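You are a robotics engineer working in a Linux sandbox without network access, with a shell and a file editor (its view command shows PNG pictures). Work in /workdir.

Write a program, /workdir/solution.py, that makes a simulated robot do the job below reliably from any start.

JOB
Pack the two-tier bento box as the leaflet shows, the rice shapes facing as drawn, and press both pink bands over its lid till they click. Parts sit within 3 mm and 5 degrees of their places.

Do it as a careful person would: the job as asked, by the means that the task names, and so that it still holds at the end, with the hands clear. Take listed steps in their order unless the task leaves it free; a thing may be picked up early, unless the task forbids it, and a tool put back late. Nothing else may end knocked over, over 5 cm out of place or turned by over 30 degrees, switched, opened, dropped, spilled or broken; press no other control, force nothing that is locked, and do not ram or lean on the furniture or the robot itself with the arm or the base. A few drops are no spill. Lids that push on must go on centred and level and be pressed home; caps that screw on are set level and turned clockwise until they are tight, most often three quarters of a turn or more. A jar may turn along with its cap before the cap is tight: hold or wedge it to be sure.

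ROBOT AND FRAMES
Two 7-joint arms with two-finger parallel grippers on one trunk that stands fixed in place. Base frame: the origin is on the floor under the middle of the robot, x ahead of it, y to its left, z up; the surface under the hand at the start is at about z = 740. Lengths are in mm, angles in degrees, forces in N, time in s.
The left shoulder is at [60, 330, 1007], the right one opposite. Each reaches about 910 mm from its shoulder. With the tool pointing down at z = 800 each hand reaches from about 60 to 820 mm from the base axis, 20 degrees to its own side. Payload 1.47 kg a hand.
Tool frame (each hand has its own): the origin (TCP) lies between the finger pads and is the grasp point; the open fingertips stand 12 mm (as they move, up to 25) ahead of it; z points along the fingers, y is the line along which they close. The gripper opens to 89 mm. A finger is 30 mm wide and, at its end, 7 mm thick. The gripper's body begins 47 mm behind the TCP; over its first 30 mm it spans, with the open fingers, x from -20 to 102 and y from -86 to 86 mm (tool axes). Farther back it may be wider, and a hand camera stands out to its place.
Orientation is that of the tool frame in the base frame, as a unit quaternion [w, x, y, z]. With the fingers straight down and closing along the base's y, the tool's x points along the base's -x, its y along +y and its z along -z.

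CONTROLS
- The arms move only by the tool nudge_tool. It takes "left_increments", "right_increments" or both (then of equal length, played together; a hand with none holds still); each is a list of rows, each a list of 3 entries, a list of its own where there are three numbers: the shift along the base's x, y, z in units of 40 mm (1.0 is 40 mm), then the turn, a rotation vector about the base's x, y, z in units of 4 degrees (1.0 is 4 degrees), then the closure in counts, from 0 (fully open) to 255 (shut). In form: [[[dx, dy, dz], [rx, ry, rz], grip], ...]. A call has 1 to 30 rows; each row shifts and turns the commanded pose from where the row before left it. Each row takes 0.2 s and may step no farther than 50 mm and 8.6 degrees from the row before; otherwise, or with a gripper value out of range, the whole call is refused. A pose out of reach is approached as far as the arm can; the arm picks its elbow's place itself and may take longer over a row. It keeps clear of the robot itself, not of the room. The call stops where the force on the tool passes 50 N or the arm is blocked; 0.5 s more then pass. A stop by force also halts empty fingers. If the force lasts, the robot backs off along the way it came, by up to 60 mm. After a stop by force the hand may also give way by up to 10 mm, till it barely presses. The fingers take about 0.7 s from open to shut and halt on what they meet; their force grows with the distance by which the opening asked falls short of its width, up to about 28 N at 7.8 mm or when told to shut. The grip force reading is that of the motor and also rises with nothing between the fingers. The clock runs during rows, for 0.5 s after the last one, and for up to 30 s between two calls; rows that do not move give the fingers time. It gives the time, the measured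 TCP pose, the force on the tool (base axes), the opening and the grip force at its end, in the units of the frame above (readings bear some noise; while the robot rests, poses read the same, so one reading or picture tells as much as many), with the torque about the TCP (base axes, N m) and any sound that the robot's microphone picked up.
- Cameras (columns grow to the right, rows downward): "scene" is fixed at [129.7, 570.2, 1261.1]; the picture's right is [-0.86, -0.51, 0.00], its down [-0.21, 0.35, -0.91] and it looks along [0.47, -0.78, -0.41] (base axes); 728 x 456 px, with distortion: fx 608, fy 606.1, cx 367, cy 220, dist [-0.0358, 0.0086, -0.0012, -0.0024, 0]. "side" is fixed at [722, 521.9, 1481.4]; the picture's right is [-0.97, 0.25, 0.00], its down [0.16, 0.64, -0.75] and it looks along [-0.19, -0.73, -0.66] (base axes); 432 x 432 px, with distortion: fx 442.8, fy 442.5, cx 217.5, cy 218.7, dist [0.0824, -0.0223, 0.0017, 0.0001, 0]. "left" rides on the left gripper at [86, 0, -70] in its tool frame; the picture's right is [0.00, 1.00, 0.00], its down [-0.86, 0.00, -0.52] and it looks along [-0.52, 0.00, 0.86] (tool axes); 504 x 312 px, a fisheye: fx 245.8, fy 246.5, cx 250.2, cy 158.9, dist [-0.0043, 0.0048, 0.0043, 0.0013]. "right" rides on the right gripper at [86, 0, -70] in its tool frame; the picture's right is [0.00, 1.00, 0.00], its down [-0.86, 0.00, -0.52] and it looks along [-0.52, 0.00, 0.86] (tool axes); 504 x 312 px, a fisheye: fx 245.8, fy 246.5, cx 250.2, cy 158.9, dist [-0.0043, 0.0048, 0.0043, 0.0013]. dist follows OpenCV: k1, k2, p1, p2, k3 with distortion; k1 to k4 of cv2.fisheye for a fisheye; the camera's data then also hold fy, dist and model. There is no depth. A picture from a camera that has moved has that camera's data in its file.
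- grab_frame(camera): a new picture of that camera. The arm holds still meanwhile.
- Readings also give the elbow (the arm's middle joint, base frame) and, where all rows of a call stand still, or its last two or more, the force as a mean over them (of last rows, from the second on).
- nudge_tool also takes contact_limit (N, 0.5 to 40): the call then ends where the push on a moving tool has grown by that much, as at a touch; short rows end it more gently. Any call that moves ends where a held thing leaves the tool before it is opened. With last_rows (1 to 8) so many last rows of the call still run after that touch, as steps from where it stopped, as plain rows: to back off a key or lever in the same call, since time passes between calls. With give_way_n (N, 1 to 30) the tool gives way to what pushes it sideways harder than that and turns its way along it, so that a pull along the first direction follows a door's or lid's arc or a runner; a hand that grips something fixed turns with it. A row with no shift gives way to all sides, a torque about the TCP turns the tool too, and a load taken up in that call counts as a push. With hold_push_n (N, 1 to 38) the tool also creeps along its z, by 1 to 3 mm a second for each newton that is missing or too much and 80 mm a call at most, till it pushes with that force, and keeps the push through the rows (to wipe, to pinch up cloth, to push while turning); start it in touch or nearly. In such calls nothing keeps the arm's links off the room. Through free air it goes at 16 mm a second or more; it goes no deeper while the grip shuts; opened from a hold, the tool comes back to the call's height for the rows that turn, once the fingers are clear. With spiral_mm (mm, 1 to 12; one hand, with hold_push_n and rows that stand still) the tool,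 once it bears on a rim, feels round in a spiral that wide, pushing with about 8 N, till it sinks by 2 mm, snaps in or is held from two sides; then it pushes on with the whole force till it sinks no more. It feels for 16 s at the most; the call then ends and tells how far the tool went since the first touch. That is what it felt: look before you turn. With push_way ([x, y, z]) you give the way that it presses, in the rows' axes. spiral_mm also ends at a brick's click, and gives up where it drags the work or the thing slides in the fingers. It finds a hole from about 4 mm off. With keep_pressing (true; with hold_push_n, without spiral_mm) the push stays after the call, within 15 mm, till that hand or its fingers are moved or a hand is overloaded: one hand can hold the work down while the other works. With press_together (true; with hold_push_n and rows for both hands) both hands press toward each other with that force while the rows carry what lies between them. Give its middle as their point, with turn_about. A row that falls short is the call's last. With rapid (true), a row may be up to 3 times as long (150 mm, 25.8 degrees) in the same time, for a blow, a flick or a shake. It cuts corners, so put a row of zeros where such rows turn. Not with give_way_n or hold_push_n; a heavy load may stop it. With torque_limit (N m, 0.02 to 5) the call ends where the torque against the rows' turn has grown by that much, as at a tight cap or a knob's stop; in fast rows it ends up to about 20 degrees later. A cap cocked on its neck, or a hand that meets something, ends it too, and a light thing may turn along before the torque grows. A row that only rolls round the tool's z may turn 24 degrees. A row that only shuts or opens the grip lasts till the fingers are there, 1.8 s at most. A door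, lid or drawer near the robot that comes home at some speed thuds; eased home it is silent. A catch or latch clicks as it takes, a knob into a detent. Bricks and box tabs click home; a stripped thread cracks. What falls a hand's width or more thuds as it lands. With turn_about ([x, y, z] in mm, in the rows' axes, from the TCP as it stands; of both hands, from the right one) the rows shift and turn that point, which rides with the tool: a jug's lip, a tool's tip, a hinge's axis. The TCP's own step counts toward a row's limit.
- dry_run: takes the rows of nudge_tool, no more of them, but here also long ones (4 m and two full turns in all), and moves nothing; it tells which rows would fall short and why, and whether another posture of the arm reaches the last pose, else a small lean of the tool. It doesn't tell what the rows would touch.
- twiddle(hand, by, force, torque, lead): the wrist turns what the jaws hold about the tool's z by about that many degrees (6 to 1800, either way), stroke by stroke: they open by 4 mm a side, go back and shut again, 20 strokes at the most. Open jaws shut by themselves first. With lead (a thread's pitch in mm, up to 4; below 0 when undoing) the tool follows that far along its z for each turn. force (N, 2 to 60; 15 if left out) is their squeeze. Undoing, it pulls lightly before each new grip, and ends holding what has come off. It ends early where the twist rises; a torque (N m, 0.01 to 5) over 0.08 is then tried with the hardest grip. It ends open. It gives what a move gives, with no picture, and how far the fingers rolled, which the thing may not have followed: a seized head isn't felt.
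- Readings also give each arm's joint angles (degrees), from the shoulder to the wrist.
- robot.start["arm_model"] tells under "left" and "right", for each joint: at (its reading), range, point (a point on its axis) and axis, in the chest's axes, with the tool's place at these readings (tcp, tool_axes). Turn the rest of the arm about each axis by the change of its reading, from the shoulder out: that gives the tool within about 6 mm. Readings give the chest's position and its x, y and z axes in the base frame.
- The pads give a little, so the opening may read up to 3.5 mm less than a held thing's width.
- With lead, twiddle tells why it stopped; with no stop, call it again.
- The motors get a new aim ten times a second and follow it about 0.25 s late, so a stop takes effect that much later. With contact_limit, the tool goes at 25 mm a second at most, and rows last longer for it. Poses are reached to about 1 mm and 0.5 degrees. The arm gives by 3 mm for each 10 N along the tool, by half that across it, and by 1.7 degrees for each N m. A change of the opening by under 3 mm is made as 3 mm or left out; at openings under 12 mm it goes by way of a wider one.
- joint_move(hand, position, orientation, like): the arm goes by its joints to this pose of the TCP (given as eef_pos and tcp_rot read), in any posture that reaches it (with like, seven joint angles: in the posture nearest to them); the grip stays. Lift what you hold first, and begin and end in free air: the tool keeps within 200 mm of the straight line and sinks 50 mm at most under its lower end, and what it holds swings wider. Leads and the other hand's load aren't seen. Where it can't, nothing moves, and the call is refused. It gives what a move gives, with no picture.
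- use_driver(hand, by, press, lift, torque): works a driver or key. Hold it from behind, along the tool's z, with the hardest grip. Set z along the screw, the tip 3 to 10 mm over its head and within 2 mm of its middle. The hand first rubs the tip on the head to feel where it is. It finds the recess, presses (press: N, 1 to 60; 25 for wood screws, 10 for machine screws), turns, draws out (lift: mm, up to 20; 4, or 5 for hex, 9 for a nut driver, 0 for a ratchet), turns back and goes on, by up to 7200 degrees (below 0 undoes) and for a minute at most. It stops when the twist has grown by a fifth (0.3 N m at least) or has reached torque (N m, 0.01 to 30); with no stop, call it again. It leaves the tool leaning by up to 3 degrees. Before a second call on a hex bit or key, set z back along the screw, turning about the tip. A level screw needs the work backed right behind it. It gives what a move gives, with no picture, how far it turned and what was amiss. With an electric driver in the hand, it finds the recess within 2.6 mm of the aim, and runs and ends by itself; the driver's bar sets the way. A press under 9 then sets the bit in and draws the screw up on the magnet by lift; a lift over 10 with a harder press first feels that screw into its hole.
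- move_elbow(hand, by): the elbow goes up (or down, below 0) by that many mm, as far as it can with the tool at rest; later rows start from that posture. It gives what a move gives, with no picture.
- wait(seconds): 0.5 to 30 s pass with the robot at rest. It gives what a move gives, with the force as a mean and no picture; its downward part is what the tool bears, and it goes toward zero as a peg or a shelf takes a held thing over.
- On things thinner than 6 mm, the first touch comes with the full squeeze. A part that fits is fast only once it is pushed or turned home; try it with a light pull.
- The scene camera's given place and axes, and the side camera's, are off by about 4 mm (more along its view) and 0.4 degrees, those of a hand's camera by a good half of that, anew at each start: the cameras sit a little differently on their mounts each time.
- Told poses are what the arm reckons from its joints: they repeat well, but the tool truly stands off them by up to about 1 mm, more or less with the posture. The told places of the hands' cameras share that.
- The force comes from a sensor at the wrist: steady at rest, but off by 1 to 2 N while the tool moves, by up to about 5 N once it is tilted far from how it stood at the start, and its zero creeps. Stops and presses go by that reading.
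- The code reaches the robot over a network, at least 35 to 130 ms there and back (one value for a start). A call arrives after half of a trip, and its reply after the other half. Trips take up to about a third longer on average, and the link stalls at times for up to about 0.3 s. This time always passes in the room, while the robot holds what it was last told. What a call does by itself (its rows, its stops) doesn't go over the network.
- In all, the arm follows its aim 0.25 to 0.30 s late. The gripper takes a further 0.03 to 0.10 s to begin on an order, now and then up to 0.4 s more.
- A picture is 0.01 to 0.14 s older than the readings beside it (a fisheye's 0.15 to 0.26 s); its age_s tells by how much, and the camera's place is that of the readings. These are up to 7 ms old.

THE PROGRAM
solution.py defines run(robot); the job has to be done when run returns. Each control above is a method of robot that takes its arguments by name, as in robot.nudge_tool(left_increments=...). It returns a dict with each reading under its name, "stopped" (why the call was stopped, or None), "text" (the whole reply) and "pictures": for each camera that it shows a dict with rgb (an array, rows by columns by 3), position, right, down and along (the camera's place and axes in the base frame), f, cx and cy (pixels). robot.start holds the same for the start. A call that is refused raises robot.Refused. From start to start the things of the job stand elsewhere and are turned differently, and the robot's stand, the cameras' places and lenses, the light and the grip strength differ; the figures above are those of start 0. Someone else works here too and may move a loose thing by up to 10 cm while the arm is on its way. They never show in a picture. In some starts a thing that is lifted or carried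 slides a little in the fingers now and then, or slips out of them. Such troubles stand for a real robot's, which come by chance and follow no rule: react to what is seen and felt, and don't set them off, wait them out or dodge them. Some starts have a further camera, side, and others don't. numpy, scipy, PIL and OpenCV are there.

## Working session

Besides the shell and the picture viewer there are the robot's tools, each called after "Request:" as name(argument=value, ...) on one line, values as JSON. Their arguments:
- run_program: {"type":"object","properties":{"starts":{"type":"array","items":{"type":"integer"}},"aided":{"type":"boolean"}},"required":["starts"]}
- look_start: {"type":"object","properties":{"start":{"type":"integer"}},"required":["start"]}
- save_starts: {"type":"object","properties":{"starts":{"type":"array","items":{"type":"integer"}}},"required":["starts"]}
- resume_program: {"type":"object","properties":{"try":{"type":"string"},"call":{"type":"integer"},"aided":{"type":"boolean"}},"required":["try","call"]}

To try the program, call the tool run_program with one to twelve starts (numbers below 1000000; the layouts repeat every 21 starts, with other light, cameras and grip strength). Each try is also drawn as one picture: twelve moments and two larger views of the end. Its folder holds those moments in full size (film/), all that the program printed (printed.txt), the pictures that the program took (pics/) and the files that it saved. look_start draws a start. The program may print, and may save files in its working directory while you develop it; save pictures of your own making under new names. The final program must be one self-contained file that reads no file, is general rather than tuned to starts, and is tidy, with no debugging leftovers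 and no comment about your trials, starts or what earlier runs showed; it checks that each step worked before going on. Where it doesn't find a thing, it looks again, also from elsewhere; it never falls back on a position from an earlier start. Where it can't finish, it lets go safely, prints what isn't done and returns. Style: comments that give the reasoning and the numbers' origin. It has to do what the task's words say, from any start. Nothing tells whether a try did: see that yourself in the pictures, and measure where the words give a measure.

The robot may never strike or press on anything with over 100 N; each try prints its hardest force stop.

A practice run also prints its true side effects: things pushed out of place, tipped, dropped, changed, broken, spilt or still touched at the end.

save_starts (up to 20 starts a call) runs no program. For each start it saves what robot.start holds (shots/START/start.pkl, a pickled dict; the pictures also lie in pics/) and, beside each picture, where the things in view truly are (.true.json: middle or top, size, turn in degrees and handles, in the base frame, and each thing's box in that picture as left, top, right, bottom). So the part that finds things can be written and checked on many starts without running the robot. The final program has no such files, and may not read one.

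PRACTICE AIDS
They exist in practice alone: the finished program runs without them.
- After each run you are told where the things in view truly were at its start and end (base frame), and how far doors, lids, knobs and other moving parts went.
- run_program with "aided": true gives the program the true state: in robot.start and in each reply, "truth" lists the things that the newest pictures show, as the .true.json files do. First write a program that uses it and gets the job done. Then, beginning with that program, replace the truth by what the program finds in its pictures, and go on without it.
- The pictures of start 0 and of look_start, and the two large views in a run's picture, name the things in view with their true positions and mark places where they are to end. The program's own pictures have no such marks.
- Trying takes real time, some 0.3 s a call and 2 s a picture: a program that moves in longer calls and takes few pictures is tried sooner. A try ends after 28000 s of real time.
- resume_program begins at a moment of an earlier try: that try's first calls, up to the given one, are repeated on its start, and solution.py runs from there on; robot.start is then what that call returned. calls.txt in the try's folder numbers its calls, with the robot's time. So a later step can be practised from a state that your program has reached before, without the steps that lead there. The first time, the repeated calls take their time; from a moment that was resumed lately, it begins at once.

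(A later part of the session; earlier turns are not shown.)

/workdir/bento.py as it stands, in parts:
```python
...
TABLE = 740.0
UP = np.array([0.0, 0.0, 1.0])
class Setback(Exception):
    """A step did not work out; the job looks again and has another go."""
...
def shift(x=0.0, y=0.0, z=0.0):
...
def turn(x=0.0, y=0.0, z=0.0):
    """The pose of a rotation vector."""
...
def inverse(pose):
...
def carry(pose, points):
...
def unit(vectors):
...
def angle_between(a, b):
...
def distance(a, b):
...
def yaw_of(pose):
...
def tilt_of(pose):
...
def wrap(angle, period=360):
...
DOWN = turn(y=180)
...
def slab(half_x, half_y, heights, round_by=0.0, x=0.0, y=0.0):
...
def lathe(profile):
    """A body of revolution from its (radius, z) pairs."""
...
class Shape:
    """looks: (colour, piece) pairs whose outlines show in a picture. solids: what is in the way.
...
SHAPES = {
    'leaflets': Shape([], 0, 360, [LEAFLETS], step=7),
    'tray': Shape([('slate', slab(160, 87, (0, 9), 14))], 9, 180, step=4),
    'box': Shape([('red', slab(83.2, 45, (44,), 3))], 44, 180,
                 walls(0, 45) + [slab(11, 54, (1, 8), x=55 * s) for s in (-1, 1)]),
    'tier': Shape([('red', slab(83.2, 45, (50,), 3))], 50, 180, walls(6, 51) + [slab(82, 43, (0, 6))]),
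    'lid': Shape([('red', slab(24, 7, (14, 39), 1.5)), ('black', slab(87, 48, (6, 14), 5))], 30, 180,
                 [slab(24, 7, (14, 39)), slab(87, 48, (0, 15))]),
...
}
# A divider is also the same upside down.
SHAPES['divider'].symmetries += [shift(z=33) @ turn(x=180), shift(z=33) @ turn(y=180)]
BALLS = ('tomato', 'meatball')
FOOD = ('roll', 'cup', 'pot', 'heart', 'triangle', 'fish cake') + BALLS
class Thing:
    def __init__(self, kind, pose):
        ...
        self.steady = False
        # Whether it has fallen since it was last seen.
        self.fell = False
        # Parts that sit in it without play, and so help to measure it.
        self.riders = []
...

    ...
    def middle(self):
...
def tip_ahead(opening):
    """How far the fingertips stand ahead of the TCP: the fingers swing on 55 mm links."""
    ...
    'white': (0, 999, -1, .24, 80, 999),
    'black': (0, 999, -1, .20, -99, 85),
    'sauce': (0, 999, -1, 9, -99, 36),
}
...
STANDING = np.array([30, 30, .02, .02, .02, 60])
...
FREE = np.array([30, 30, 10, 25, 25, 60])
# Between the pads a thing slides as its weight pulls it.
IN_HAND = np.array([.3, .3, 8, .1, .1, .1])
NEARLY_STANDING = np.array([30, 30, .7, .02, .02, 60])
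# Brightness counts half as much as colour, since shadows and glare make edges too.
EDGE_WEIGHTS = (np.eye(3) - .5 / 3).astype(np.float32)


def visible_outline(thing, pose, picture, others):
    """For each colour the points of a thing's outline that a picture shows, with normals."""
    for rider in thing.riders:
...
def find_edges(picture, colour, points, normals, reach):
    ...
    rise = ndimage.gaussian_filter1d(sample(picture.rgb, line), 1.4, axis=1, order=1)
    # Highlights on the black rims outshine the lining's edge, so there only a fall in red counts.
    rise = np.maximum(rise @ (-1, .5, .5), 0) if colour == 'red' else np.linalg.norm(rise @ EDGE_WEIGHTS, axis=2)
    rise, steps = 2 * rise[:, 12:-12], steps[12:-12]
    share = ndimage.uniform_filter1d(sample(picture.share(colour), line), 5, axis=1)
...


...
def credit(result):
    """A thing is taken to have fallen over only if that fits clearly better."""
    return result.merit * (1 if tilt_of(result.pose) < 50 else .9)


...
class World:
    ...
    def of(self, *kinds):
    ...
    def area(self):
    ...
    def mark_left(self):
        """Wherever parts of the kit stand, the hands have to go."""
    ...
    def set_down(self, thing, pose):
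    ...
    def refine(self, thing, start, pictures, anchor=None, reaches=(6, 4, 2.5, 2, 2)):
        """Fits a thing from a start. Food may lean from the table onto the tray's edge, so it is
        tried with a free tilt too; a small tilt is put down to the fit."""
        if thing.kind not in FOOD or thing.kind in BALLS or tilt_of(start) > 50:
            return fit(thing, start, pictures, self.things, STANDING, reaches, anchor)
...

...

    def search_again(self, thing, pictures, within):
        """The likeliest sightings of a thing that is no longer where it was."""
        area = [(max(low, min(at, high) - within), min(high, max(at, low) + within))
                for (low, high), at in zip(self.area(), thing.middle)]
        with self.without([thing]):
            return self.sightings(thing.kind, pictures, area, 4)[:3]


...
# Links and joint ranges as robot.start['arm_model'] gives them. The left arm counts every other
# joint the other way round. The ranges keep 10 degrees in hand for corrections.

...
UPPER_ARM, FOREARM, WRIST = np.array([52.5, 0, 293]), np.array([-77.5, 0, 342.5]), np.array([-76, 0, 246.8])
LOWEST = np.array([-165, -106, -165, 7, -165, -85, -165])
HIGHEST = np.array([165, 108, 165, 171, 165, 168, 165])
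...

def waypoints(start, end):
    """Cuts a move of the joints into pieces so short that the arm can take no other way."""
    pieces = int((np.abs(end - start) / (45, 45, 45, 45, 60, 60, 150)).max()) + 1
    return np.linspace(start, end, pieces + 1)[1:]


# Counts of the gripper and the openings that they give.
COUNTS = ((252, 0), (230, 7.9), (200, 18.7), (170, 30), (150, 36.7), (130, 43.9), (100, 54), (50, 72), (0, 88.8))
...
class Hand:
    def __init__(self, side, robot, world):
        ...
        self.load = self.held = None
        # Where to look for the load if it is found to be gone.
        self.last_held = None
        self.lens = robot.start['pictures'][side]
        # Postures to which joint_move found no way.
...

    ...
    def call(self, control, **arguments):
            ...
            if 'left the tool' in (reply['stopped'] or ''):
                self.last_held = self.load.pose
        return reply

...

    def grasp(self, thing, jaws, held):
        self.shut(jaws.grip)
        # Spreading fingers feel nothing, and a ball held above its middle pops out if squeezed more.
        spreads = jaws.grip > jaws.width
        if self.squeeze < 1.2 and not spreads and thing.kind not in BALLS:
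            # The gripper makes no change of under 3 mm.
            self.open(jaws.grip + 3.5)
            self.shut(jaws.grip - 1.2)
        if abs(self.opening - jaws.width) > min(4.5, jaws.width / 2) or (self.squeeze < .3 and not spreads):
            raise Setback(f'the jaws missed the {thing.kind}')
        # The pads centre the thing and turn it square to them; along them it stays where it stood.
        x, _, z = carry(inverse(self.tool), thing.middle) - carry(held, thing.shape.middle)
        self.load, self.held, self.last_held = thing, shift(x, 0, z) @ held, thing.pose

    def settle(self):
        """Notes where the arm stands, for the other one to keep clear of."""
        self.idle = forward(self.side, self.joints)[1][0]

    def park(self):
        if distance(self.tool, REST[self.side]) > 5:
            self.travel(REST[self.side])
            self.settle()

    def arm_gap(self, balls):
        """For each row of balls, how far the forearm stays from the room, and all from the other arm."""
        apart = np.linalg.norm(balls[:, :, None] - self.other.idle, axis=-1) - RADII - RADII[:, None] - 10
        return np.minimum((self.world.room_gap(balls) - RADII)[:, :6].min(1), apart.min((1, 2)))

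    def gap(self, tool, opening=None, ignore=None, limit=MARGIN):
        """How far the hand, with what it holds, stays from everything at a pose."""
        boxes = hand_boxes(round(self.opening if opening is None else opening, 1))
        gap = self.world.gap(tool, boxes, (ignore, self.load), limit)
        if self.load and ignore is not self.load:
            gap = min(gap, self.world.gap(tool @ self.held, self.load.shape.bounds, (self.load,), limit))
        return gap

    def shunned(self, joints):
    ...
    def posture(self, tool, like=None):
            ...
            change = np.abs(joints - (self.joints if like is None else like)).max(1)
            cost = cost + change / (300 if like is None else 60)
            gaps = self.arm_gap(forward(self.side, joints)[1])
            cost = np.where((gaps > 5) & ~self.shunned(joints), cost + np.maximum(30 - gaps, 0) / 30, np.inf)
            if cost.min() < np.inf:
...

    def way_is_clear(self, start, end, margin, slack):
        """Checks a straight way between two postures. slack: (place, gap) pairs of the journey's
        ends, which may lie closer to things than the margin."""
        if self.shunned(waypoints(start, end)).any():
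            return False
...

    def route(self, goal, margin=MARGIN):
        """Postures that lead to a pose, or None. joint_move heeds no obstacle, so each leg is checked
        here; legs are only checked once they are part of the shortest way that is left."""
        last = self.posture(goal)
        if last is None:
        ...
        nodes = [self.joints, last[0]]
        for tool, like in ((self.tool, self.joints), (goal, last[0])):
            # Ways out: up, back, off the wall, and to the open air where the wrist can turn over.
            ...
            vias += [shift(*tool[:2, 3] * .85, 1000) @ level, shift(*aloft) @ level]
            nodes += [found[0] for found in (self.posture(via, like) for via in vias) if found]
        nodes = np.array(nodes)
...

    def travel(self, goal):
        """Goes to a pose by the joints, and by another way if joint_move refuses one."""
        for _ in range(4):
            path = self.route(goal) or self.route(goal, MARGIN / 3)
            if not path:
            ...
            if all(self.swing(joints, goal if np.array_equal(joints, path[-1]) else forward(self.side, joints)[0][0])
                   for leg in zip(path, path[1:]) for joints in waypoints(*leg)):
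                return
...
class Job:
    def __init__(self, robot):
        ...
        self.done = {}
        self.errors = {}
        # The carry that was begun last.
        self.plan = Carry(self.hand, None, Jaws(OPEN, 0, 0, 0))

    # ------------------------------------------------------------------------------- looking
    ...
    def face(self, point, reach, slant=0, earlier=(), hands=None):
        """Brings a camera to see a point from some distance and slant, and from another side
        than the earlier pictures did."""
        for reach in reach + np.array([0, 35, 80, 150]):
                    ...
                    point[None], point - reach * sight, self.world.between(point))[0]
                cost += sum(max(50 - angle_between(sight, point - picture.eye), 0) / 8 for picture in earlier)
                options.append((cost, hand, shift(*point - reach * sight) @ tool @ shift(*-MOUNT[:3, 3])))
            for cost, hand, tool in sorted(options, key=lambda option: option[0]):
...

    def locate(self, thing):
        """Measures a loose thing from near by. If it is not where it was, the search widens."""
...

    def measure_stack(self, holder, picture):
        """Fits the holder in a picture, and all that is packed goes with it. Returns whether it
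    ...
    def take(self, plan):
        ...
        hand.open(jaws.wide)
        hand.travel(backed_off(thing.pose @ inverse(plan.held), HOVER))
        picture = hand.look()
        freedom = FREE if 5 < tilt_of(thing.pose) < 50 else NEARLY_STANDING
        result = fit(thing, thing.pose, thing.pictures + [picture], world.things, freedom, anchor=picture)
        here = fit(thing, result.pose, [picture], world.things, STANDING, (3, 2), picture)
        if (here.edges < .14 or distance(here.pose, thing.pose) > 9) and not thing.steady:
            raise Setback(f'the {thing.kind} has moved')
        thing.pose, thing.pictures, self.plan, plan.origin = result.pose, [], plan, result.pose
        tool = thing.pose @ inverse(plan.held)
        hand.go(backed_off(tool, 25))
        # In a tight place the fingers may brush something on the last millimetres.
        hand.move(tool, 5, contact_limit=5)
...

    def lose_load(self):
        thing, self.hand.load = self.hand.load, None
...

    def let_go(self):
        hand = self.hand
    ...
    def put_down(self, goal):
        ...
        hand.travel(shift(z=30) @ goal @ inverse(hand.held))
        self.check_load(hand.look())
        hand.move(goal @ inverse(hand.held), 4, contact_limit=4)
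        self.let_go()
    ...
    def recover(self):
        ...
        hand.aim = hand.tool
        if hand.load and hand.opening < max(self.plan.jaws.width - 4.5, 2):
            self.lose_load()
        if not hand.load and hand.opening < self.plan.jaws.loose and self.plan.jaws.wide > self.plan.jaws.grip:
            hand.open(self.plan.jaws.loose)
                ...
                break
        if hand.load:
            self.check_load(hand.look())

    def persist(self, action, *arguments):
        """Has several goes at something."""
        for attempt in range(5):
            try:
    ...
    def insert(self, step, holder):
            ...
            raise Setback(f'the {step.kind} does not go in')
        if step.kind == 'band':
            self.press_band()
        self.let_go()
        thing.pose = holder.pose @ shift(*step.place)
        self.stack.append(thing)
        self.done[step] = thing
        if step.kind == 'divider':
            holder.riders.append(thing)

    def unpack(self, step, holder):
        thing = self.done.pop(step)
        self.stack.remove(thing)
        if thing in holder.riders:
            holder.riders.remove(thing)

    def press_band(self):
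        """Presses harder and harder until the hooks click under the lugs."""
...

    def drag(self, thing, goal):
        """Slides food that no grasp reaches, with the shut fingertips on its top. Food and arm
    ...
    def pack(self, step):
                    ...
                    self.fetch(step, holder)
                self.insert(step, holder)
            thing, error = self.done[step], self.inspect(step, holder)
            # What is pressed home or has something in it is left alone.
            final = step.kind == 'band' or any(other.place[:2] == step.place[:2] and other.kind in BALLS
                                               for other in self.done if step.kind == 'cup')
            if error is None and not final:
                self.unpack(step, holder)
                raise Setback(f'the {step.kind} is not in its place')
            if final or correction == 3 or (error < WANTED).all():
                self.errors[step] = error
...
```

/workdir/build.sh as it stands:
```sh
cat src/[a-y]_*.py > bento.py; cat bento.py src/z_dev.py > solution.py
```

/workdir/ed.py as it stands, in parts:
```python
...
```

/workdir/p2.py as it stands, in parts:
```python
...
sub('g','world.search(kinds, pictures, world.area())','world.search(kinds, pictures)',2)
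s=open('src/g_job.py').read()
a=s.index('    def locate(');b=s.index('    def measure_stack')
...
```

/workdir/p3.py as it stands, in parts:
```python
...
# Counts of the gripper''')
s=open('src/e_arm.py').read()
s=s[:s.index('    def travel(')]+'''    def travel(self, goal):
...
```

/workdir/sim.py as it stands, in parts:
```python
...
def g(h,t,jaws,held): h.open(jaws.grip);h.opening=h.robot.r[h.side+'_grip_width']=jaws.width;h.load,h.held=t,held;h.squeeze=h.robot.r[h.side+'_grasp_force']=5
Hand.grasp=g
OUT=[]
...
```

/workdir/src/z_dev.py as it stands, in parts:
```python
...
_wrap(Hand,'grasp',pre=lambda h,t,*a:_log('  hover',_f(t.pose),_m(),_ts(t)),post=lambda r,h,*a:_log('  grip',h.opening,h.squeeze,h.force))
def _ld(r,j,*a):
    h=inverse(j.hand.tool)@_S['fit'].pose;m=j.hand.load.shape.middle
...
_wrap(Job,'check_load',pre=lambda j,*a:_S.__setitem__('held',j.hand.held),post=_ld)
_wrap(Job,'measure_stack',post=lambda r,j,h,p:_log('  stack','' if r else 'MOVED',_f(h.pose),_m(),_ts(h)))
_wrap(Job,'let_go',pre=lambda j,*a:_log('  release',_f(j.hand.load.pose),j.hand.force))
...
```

```bash
cd /workdir && cp -r src src_031 && cat > p5.py <<'E'
from ed import sub
import re
# --- shapes and colours
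sub('b',"""Shape([('red', slab(24, 7, (14, 39), 1.5)), ('black', slab(87, 48, (6, 14), 5))], 30, 180,""",
"""Shape([('red', slab(23.5, 6.7, (15, 36.3), 1.5)), ('lacquer', slab(87, 48, (11.5,), 6.5))], 30, 180,""")
sub('c',"    'black': (0, 999, -1, .20, -99, 85),\n","    'rim': (-29, 14, .30, 9, 70, 999),\n    # The black lid mirrors the lamps, so it may be of any brightness.\n    'lacquer': (0, 999, -1, .11, -99, 999),\n")
sub('b',"# A divider is also the same upside down.","""# Against the tier's red lining only the cup's bright rim stands out.
PACKED_CUP = Shape([('rim', lathe([(20.2, 20)]))], 20, 0, SHAPES['cup'].solids)
# A divider is also the same upside down.""")
sub('b',"""        # Whether it has fallen since it was last seen.
        self.fell = False
""","""        # Whether it has gone missing, and the poses at which it may have left the hand.
        self.missing, self.traces = False, []
""")
sub('c',"""# Between the pads a thing slides as its weight pulls it.
IN_HAND = np.array([.3, .3, 8, .1, .1, .1])
""","")
sub('c',"""EDGE_WEIGHTS = (np.eye(3) - .5 / 3).astype(np.float32)
""","""EDGE_WEIGHTS = (np.eye(3) - .5 / 3).astype(np.float32)
# Where a stronger edge lies close by (a highlight on the box's black rim, the inner side of a
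# cup's rim), only this change of red, green and blue counts.
EDGE_CHANGES = {'red': (-1, .5, .5), 'rim': (-.5, -1, 0)}
""")
sub('c',"""    # Highlights on the black rims outshine the lining's edge, so there only a fall in red counts.
    rise = np.maximum(rise @ (-1, .5, .5), 0) if colour == 'red' else np.linalg.norm(rise @ EDGE_WEIGHTS, axis=2)
""","""    if colour in EDGE_CHANGES:
        rise = np.maximum(rise @ EDGE_CHANGES[colour], 0)
    else:
        rise = np.linalg.norm(rise @ EDGE_WEIGHTS, axis=2)
""")
# --- leaning dividers
sub('d','''        """Fits a thing from a start. Food may lean from the table onto the tray's edge, so it is
        tried with a free tilt too; a small tilt is put down to the fit."""
        if thing.kind not in FOOD''','''        """Fits a thing from a start. A divider may lean by 18 degrees in the rack's wide slots.
        Food may lean from the table onto the tray's edge, so it is tried with a free tilt too; a
        small tilt is put down to the fit."""
        if thing.kind == 'divider' and tilt_of(start) < 50:
            top = shift(*carry(start, 25 * UP)) @ turn(z=yaw_of(start))
            return max((fit(thing, pose, pictures, self.things, STANDING, reaches, anchor) for lean in (0, -18, 18)
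                        for pose in self.set_down(thing, top @ turn(y=lean) @ shift(z=-25))), key=credit)
        if thing.kind not in FOOD''')
sub('d','''    """A thing is taken to have fallen over only if that fits clearly better."""
    return result.merit * (1 if tilt_of(result.pose) < 50 else .9)''','''    """A thing is taken to lean or to lie only if that fits clearly better."""
    return result.merit * np.interp(tilt_of(result.pose), (0, 18, 50), (1, .95, .9))''')
# --- arm
sub('e',"joint the other way round. The ranges keep 10 degrees in hand for corrections.","joint the other way round. The ranges keep 10 degrees in hand for corrections. The wrist is\n# never bent backward, since joint_move will not take a load through the straight wrist.")
sub('e',"-165, -85, -165])","-165, 3, -165])")
sub('e',"""        # Where to look for the load if it is found to be gone.
        self.last_held = None
""","")
sub('e',"self.last_held = self.load.pose","self.load.traces.insert(0, self.load.pose)")
s=open('src/e_arm.py').read()
a=s.index("    def grasp(self");b=s.index("    def settle(self")
s=s[:a]+'''    def grasp(self, thing, jaws, held):
        self.shut(jaws.grip)
        # Spreading fingers feel nothing.
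        spreads = jaws.grip > jaws.width
        for tighter in (.7, 1.4):
            if spreads or self.squeeze > 1.2:
                break
            # The gripper makes no change of under 3 mm. A ball that is held above its middle
            # would pop out of a tighter grip, so it is taken a little lower instead.
            self.open(jaws.grip + 4)
            if thing.kind in BALLS:
                self.go(backed_off(self.aim, -1))
            self.shut(jaws.grip - tighter * (thing.kind not in BALLS))
        if abs(self.opening - jaws.width) > min(4.5, jaws.width / 2) or (self.squeeze < .3 and not spreads):
            raise Setback(f'the jaws missed the {thing.kind}')
        # The pads centre the thing and turn it square to them; along them it stays where it stood.
        x, _, z = carry(inverse(self.tool), thing.middle) - carry(held, thing.shape.middle)
        self.load, self.held, thing.traces = thing, shift(x, 0, z) @ held, [thing.pose]

    def press(self):
        """Presses down by about 3 N more with each step until something clicks, eases off again
        and returns whether it did. Under load the arm sags outward by a third of the way that it
        is told down, so each step makes up for that and steers back over the spot."""
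        start, spot, clicked = self.aim, self.tool[:2, 3], False
        inward = unit(SHOULDER[self.side][:2] - spot)
        for _ in range(20):
            way = np.r_[.8 * inward + .6 * (spot - self.tool[:2, 3]) + .1 * self.force[:2], -2.5]
            self.aim = shift(*way) @ self.aim
            clicked = bool(self.nudge(way).get('heard'))
            # Catches take up to about 35 N.
            if clicked or self.force[2] > 41:
                break
        self.move(start, 5)
        return clicked

'''+s[b:]
open('src/e_arm.py','w').write(s)
sub('e',"change / (300 if like is None else 60)","change / (300 if like is None else 40)")
sub('e',"np.maximum(30 - gaps, 0) / 30","np.maximum(30 - gaps, 0) / 15")
sub('e',"def route(self, goal, margin=MARGIN):","def route(self, goal, like=None, margin=MARGIN):")
sub('e',"last = self.posture(goal)","last = self.posture(goal, like)")
sub('e',"for tool, like in ((self.tool, self.joints), (goal, last[0])):","for tool, joints in ((self.tool, self.joints), (goal, last[0])):")
sub('e',"(self.posture(via, like) for via in vias)","(self.posture(via, joints) for via in vias)")
sub('e','''    def travel(self, goal):
        """Goes to a pose by the joints, and by another way if joint_move refuses one."""
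        for _ in range(4):
            path = self.route(goal) or self.route(goal, MARGIN / 3)''','''    def travel(self, goal, then=None):
        """Goes to a pose by the joints, and by another way if joint_move refuses one. It arrives
        in a posture that also suits the pose to which it will then move straight."""
        found = None if then is None else self.posture(then)
        like = found and found[0]
        for _ in range(4):
            path = self.route(goal, like) or self.route(goal, like, MARGIN / 3)''')
sub('e','''def waypoints(start, end):
    """Cuts a move of the joints into pieces so short that the arm can take no other way."""
    pieces = int((np.abs(end - start) / (45, 45, 45, 45, 60, 60, 150)).max()) + 1
    return np.linspace(start, end, pieces + 1)[1:]


''','')
sub('e','''    def way_is_clear(self''','''    def waypoints(self, start, end):
        """Cuts a move of the joints into pieces so short that the arm can take no other way. With
        a load, joint_move refuses a piece that tips it by more than about 60 degrees."""
        ups = forward(self.side, np.linspace(start, end, 9))[0][:, 2, :3]
        tipping = sum(map(angle_between, ups, ups[1:])) if self.load else 0
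        pieces = int(max(*np.abs(end - start) / (45, 45, 45, 45, 60, 60, 150), tipping / 35)) + 1
        return np.linspace(start, end, pieces + 1)[1:]

    def way_is_clear(self''')
sub('e',"self.shunned(waypoints(start, end))","self.shunned(self.waypoints(start, end))")
sub('e',"for joints in waypoints(*leg)","for joints in self.waypoints(*leg)")
# --- job
sub('g','''        """Brings a camera to see a point from some distance and slant, and from another side
        than the earlier pictures did."""''','''        """Brings a camera to see a point from some distance and slant, and from another side
        than the earlier pictures did; if from straight above, then turned another way."""''')
sub('g',"""                cost += sum(max(50 - angle_between(sight, point - picture.eye), 0) / 8 for picture in earlier)
""","""                for picture in earlier:
                    apart = (sight, point - picture.eye) if slant else (tool[:3, 1], picture.tool[:3, 1])
                    cost += max((50 if slant else 90) - angle_between(*apart), 0) / 8
""")
s=open('src/g_job.py').read()
a=s.index("    def locate(self");b=s.index("    def measure_stack(self")
s=s[:a]+'''    def leads(self, thing):
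        """Where a thing may be: where it was, round each place where it may have left the hand
        or been moved to, and at last anywhere on the table."""
        was = thing.pose
        if not thing.missing:
            yield was
        for x, y in [pose[:2, 3] for pose in thing.traces[:2] + [was]]:
            pictures = []
            for _ in range(3):
                pictures.append(self.picture_of(np.array([x, y, TABLE]), 300, 15, pictures))
            yield from self.world.search_again(thing, pictures, (x, y), 150)
        yield from self.world.search_again(thing, self.sweep(), was[:2, 3], 1000)

    def locate(self, thing):
        """Measures a loose thing from near by."""
        world, reach, was = self.world, 150 + thing.shape.radius, thing.pose
        for thing.pose in self.leads(thing):
            near = [self.picture_of(thing.middle, reach, 25)]
            near.append(self.picture_of(thing.middle, reach, 25, near))
            result = max(world.explain(thing, near, *thing.middle[:2], yaw_of(thing.pose)),
                         world.refine(thing, thing.pose, near), key=credit)
            if result.merit > .8 * SURE:
                thing.steady = bool(thing.pictures) and distance(thing.pose, result.pose) < 3
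                thing.pose, thing.pictures, thing.missing, thing.traces = result.pose, near, False, []
                return world.mark_left()
            thing.pose = was
        raise Setback(f'the {thing.kind} is not to be seen')

'''+s[b:]
a=s.index("    def lose_load(self");b=s.index("    def let_go(self")
s=s[:a]+'''    def check_load(self):
        """The jaws shut when a hard part has slipped out. The light grip on food tells less, so
        food is carried on as if it were there, and missed when it is next looked at."""
        thing = self.hand.load
        if thing and self.hand.opening < max(self.plan.jaws.width - 6, 2):
            self.hand.load = None
            thing.pose, thing.missing = self.world.set_down(thing, thing.traces[0])[0], True
            raise Setback(f'the {thing.kind} has slipped out')

'''+s[b:]
open('src/g_job.py','w').write(s)
sub('d','''    def search_again(self, thing, pictures, within):
        """The likeliest sightings of a thing that is no longer where it was."""''','''    def search_again(self, thing, pictures, place, within):
        """The likeliest poses, round a place, of a thing that is no longer where it was."""''')
sub('d',"zip(self.area(), thing.middle)]","zip(self.area(), place)]")
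sub('d',"return self.sightings(thing.kind, pictures, area, 4)[:3]","return [sighting.pose for sighting in self.sightings(thing.kind, pictures, area, 4)[:2]]")
sub('g',"""        hand.travel(backed_off(thing.pose @ inverse(plan.held), HOVER))
""","""        tool = thing.pose @ inverse(plan.held)
        hand.travel(backed_off(tool, HOVER), then=tool)
""")
sub('g',"""        self.check_load(hand.look())
        hand.move(goal""","""        self.check_load()
        hand.move(goal""")
sub('g',"""        if hand.load and hand.opening < max(self.plan.jaws.width - 4.5, 2):
            self.lose_load()
""","")
sub('g',"""        if hand.load:
            self.check_load(hand.look())
""","""        self.check_load()
""")
sub('g',"for attempt in range(5):","for attempt in range(10):")
sub('g',"""            picture = hand.look()
            self.check_load(picture)
            if self.measure_stack(holder, picture):
                break
""","""            if self.measure_stack(holder, hand.look()):
                break
        self.check_load()
""")
sub('g',"""        if step.kind == 'band':
            self.press_band()
        self.let_go()
        thing.pose = holder.pose @ shift(*step.place)
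        self.stack.append(thing)
        self.done[step] = thing
        if step.kind == 'divider':
            holder.riders.append(thing)
""","""        self.check_load()
        self.unlatched = step.kind == 'band' and not hand.press()
        hand.load, thing.pose, self.done[step] = None, holder.pose @ shift(*step.place), thing
        self.stack.append(thing)
        if step.kind == 'divider':
            holder.riders.append(thing)
        if step.kind == 'cup':
            thing.shape = PACKED_CUP
        self.let_go()
""")
sub('g',"""        self.stack.remove(thing)
""","""        self.stack.remove(thing)
        thing.shape = SHAPES[thing.kind]
""")
sub('g',"""        self.errors = {}
""","""        self.errors = {}
        # Whether the band that was put on last has yet to click.
        self.unlatched = False
""")
s=open('src/g_job.py').read()
a=s.index("    def press_band(self");b=s.index("    def drag(self")
s=s[:a]+'''    def latch(self, step, holder):
        """A band that slid in the jaws before it clicked is pressed with the shut fingertips."""
        hand = self.hand
        tool = self.done[step].pose @ shift(z=100) @ turn(z=yaw_of(inverse(holder.pose) @ hand.aim @ DOWN))
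        tool = tool @ DOWN @ shift(z=-tip_ahead(0))
        hand.open(0)
        hand.go(shift(z=12) @ tool)
        hand.move(tool, 4, contact_limit=4)
        clicked, self.unlatched = hand.press(), False
        if not clicked:
            self.unpack(step, holder)
            raise Setback('the band does not click')
        hand.go(shift(z=HOVER) @ tool)

    def inspect(self, step, holder):
        """Measures a packed part and its holder in the same picture, so that the arm's error drops
        out. Returns how far it is from its place in mm and degrees, or None if it is not there.
        Glare may mislead, so a part counts as misplaced only on the median of three pictures."""
        thing, pictures, offs = self.done[step], [], []
        # The tier and the lid hide what they stand on, and cannot sit aside on it.
        covers = step.kind in ('tier', 'lid')
        for _ in range(3):
            pictures.append(self.picture_of(carry(thing.pose, thing.shape.height * UP), 125 + thing.shape.radius,
                                            0, pictures))
            if self.measure_stack(thing if covers else holder, pictures[-1]) and covers:
                return np.zeros(2)
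            result = fit(thing, thing.pose, pictures[-1:], self.world.things, STANDING, (8, 5, 3, 2, 2), pictures[-1])
            if result.merit > .6 * SURE:
                off = inverse(holder.pose @ shift(*step.place)) @ result.pose
                offs.append((*off[:2, 3], wrap(yaw_of(off), thing.shape.repeat or 1e-6)))
                x, y, yaw = np.median(offs, 0)
                error = np.array([np.hypot(x, y), abs(yaw)])
                thing.pose, thing.pictures = holder.pose @ shift(*np.add(step.place, (x, y, 0))) @ turn(z=yaw), pictures
                if (error < WANTED * (1 if len(offs) > 1 else .7)).all():
                    break
        return error if offs else None

'''+s[b:]
open('src/g_job.py','w').write(s)
sub('g',"""                self.insert(step, holder)
""","""                self.insert(step, holder)
            if self.unlatched:
                self.latch(step, holder)
""")
sub('g',"""                self.unpack(step, holder)
                raise Setback(f'the {step.kind} is not in its place')""","""                self.unpack(step, holder)
                thing.missing = True
                raise Setback(f'the {step.kind} is not in its place')""")
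# --- dev
s=open('src/z_dev.py').read()
a=s.index("def _ld(");b=s.index("_wrap(Job,'measure_stack'")
s=s[:a]+"""_wrap(Job,'check_load',pre=lambda j:j.hand.load and _S.get('ln')!=_S['n'] and (_S.__setitem__('ln',_S['n']) or _log('  load',j.hand.opening,j.hand.squeeze,_ts(j.hand.load) if j.plan.release is not None else '')))
def _press(h,o=Hand.press):
    n=h.nudge;t=[];p=h.tool[:3,3].copy()
    def w(*a,**k): r=n(*a,**k);t.append(f"{h.tool[:3,3]-p}{h.force.round()}");return r
    h.nudge=w;r=o(h);del h.nudge;_log('  PRESS',r,*t[1::2][-6:],t[-2]);return r
Hand.press=_press
_wrap(Hand,'shut',post=lambda r,h,w:h.squeeze<1.2 and w!=24 and _log('  weak',w,h.opening,h.squeeze))
"""+s[b:]
open('src/z_dev.py','w').write(s)
E
python p5.py && sh build.sh && grep -n "fell\|last_held\|IN_HAND" bento.py; export OMP_NUM_THREADS=1; time timeout 570 python sim.py 0 1 3 4 5 6 7 8 11 12 2>&1 | cut -c1-330
```

```text
multiprocessing.pool.RemoteTraceback: 
"""
Traceback (most recent call last):
  File "/workdir/sim.py", line 60, in one
    j.persist(j.bring_box)
    ~~~~~~~~~^^^^^^^^^^^^^
  File "/workdir/bento.py", line 1658, in persist
    return action(*arguments)
  File "/workdir/bento.py", line 1672, in bring_box
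    if self.set_aside(box, WORKPLACE, (-90, 90)):
       ~~~~~~~~~~~~~~^^^^^^^^^^^^^^^^^^^^^^^^^^^
  File "/workdir/bento.py", line 1618, in set_aside
    self.put_down(plan.goal)
    ~~~~~~~~~~~~~^^^^^^^^^^^
  File "/workdir/bento.py", line 1600, in put_down
    self.check_load()
    ~~~~~~~~~~~~~~~^^
  File "/workdir/bento.py", line 1573, in check_load
    thing.pose, thing.missing = self.world.set_down(thing, thing.traces[0])[0], True
                                                           ~~~~~~~~~~~~^^^
IndexError: list index out of range
"""

The above exception was the direct cause of the following exception:

Traceback (most recent call last):
  File "/workdir/sim.py", line 68, in <module>
    with Pool(2) as p: p.map(one,[int(a) for a in sys.argv[1:]] or range(21),1)
                       ~~~~~^^^^^^^^^^^^^^^^^^^^^^^^^^^^^^^^^^^^^^^^^^^^^^^^^^^
IndexError: list index out of range
real	0m4.400s
user	0m6.495s
sys	0m0.291s
```

```bash
cd /workdir && sed -i 's/^Hand.grasp=g/Hand.grasp=g\nJob.check_load=lambda j:None\nHand.press=lambda h:True/' sim.py && export OMP_NUM_THREADS=1; time timeout 575 python sim.py 2>&1 | cut -c1-300
```

```text
0 834s real38 box [340. -40.] *BOXR0/0 ROOM *BANDR0/0 ROOM *BANDR0/0 *MEATR15/15 *FISHR45/45 *POTR24/24 []
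1 799s real55 box [320. -40.] *BOXR0/0 *HEARR24/24 *ROLLR34/42 *FISHR19/24 []
3 781s real33 box [340. -40.] *BOXR0/0 *HEARR31/30 *TOMAR24/24 *ROLLR45/45 []
2 793s real57 box [340. -40.] *BOXR0/0 *TRIAR24/24 *MEATR33/33 *FISHR22/0 *POTR29/42 []
4 746s real29 box [340. -40.] *BOXR0/0 *HEARR14/15 *POTR24/24 []
5 812s real36 box [320. -60.] *BOXR0/0 *HEARR26/45 *TOMAR15/15 *ROLLR15/15 *ROLLR23/30 []
7 779s real24 box [320. -40.] *BOXR0/0 *HEARR19/0 *HEARR18/33 *TOMAR15/15 *POTR15/15 []
6 779s real43 box [340. -40.] *BOXR0/0 *HEARR0/0 *MEATR33/33 *TOMAR24/24 *FISHR15/15 []
8 839s real32 box [300. -40.] *BOXR0/0 *HEARR10/15 *HEARR15/15 *CUPR6/15 *TOMAR15/15 *ROLLR15/15 *POTR15/15 []
10 744s real23 box [340. -20.] *BOXR0/0 *MEATR15/15 *ROLLR15/15 []
9 843s real78 box [300.  22.] *BOXR0/0 *HEARR24/24 *TOMAR15/15 *ROLLR15/15 *POTR33/33 *POTR24/43 []
11 945s real45 box [320. -48.] *BOXR0/0 *TOMAR24/24 [the right arm has no free way:['set_aside', 'take']] *TOMAR24/24 [the right arm has no free way:['set_aside', 'take']] *TOMAR24/24 [the right arm has no free way:['set_aside', 'take']] *TOMAR24/24 [the right arm has no free way:['set_aside', 'take
12 789s real35 box [340. -40.] *BOXR0/0 *CUPR12/33 *ROLLR36/42 *POTR24/24 []
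13 785s real35 box [340. -38.] *BOXR0/0 *MEATR33/33 *TOMAR33/33 *POTR15/15 []
14 813s real28 box [340. -38.] *BOXR0/0 *HEARR12/15 *CUPR13/15 *MEATR24/24 *TOMAR33/33 *POTR15/15 []
16 741s real25 box [340. -18.] *BOXR0/0 *HEARR11/15 *HEARR15/15 *MEATR15/15 []
15 850s real39 box [300. -48.] *BOXR0/0 *HEARR7/15 *HEARR25/30 *MEATR33/33 *TOMAR24/24 *FISHR15/15 *POTR15/15 []
17 784s real35 box [340. -20.] *BOXR0/0 *HEARR33/33 *TOMAR15/15 *ROLLR24/24 *FISHR16/33 []
18 770s real35 box [340. -38.] *BOXR0/0 *TOMAR24/24 *ROLLR45/30 *FISHR15/15 []
19 753s real21 box [300. 102.] *BOXR0/0 *MEATR24/24 *ROLLR15/15 []
20 818s real23 box [340. -38.] *BOXR0/0 *HEARR0/0 *HEARR13/33 *FISHR18/0 *POTR24/24 []
real	6m29.368s
user	12m44.484s
sys	0m0.819s
```

```bash
cd /workdir && cat > t4.py <<'E'
import sim
from sim import *
R,j=make(11);W=j.world
j.persist(j.bring_box)
t,=W.of('tomato');print(t.pose[:3,3],W.wall,[(o.kind,o.pose[:2,3]) for o in W.things if distance(o.pose,t.pose)<130])
for k in('heart','triangle','cup','meatball'):
    for o in W.of(k): W.things.remove(o)
j.locate(t)
goals=j.stands(t,(380,-250),range(0,360,45))
p=plan_carry(j.hand_costs(),t,goals,False);h=p.hand
tool=t.pose@inverse(p.held);hv=backed_off(tool,HOVER)
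lo=h.posture(tool);print('low',lo,tool[:3,3],tool[:3,2]*100,h.arm_gap(forward('right',lo[0])[1]))
for like in (None,lo[0]):
    q=h.posture(hv,like);print('hover',q,h.arm_gap(forward('right',q[0])[1]),h.gap(hv,38),'now',h.joints)
    h.opening=38
    for m in(14,4.6): r=h.route(hv,like,m);print(m,r and len(r))
J,c=postures('right',tool);g=h.arm_gap(forward('right',J)[1])
for a,b,d in list(zip(J,c,g))[::4]: print(a,round(b,1),round(d))
E
OMP_NUM_THREADS=1 python t4.py
```

```text
[ 591. -536.  740.] -548.0 [('roll', array([ 678., -521.])), ('heart', array([ 545., -434.])), ('tomato', array([ 591., -536.]))]
low (array([  46.,   65.,  -67.,  109.,   50.,   44., -130.]), np.float64(3.106754478074854)) [ 591. -521.  770.] [  0. -41. -91.] [29.]
hover (array([  49.,   61.,  -74.,  109.,   46.,   50., -130.]), np.float64(3.0841399616139133)) [28.] 3.466767544821778 now [ -7.  36.   1.  86. -29.  73. -54.]
14 None
4.6 None
hover (array([  49.,   61.,  -74.,  109.,   46.,   50., -130.]), np.float64(2.9895369602818738)) [28.] 3.466767544821778 now [ -7.  36.   1.  86. -29.  73. -54.]
14 None
4.6 None
[  46.   65.  -67.  109.   50.   44. -130.] 2.8 29
[  42.   57.  -61.  110.   40.   39. -124.] 2.4 21
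[  38.   52.  -56.  111.   30.   36. -119.] 2.2 13
[  34.   48.  -51.  112.   21.   33. -112.] 1.9 5
[  30.   44.  -46.  112.   12.   32. -106.] 1.7 -3
[  25.   41.  -41.  112.    3.   31. -101.] 1.5 -10
[ 19.  38. -35. 112.  -6.  32. -94.] 1.3 -17
[ 13.  35. -28. 112. -14.  32. -88.] 1.0 -23
[  5.  33. -20. 111. -23.  34. -82.] 0.8 -28
[ -6.  32.  -9. 111. -33.  36. -76.] 0.6 -32
[-18.  32.   5. 110. -42.  40. -70.] 0.5 -33
[-33.  34.  22. 109. -53.  46. -64.] 0.9 -34
[-50.  42.  44. 107. -67.  57. -58.] 1.5 -42
```

```bash
cd /workdir && python -c "
from ed import sub
sub('e','change / (300 if like is None else 40)','change / (300 if like is None else 15)')" && sh build.sh && export OMP_NUM_THREADS=1 && python t4.py | sed -n 3,8p; timeout 400 python sim.py 11 0 | cut -c1-300
```

```text
hover (array([  49.,   61.,  -74.,  109.,   46.,   50., -130.]), np.float64(3.0841399616139133)) [28.] 3.466767544821778 now [ -7.  36.   1.  86. -29.  73. -54.]
14 4
4.6 3
hover (array([  49.,   61.,  -74.,  109.,   46.,   50., -130.]), np.float64(3.2568652913951412)) [28.] 3.466767544821778 now [ -7.  36.   1.  86. -29.  73. -54.]
14 4
4.6 3
11 854s real30 box [320. -48.] *BOXR0/0 *TOMAR24/24 *ROLLR15/15 *ROLLR24/24 *FISHR14/33 *POTR24/24 []
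0 835s real35 box [340. -40.] *BOXR0/0 ROOM *BANDR0/0 ROOM *BANDR0/0 *MEATR15/15 *FISHR45/45 *POTR24/24 []
```

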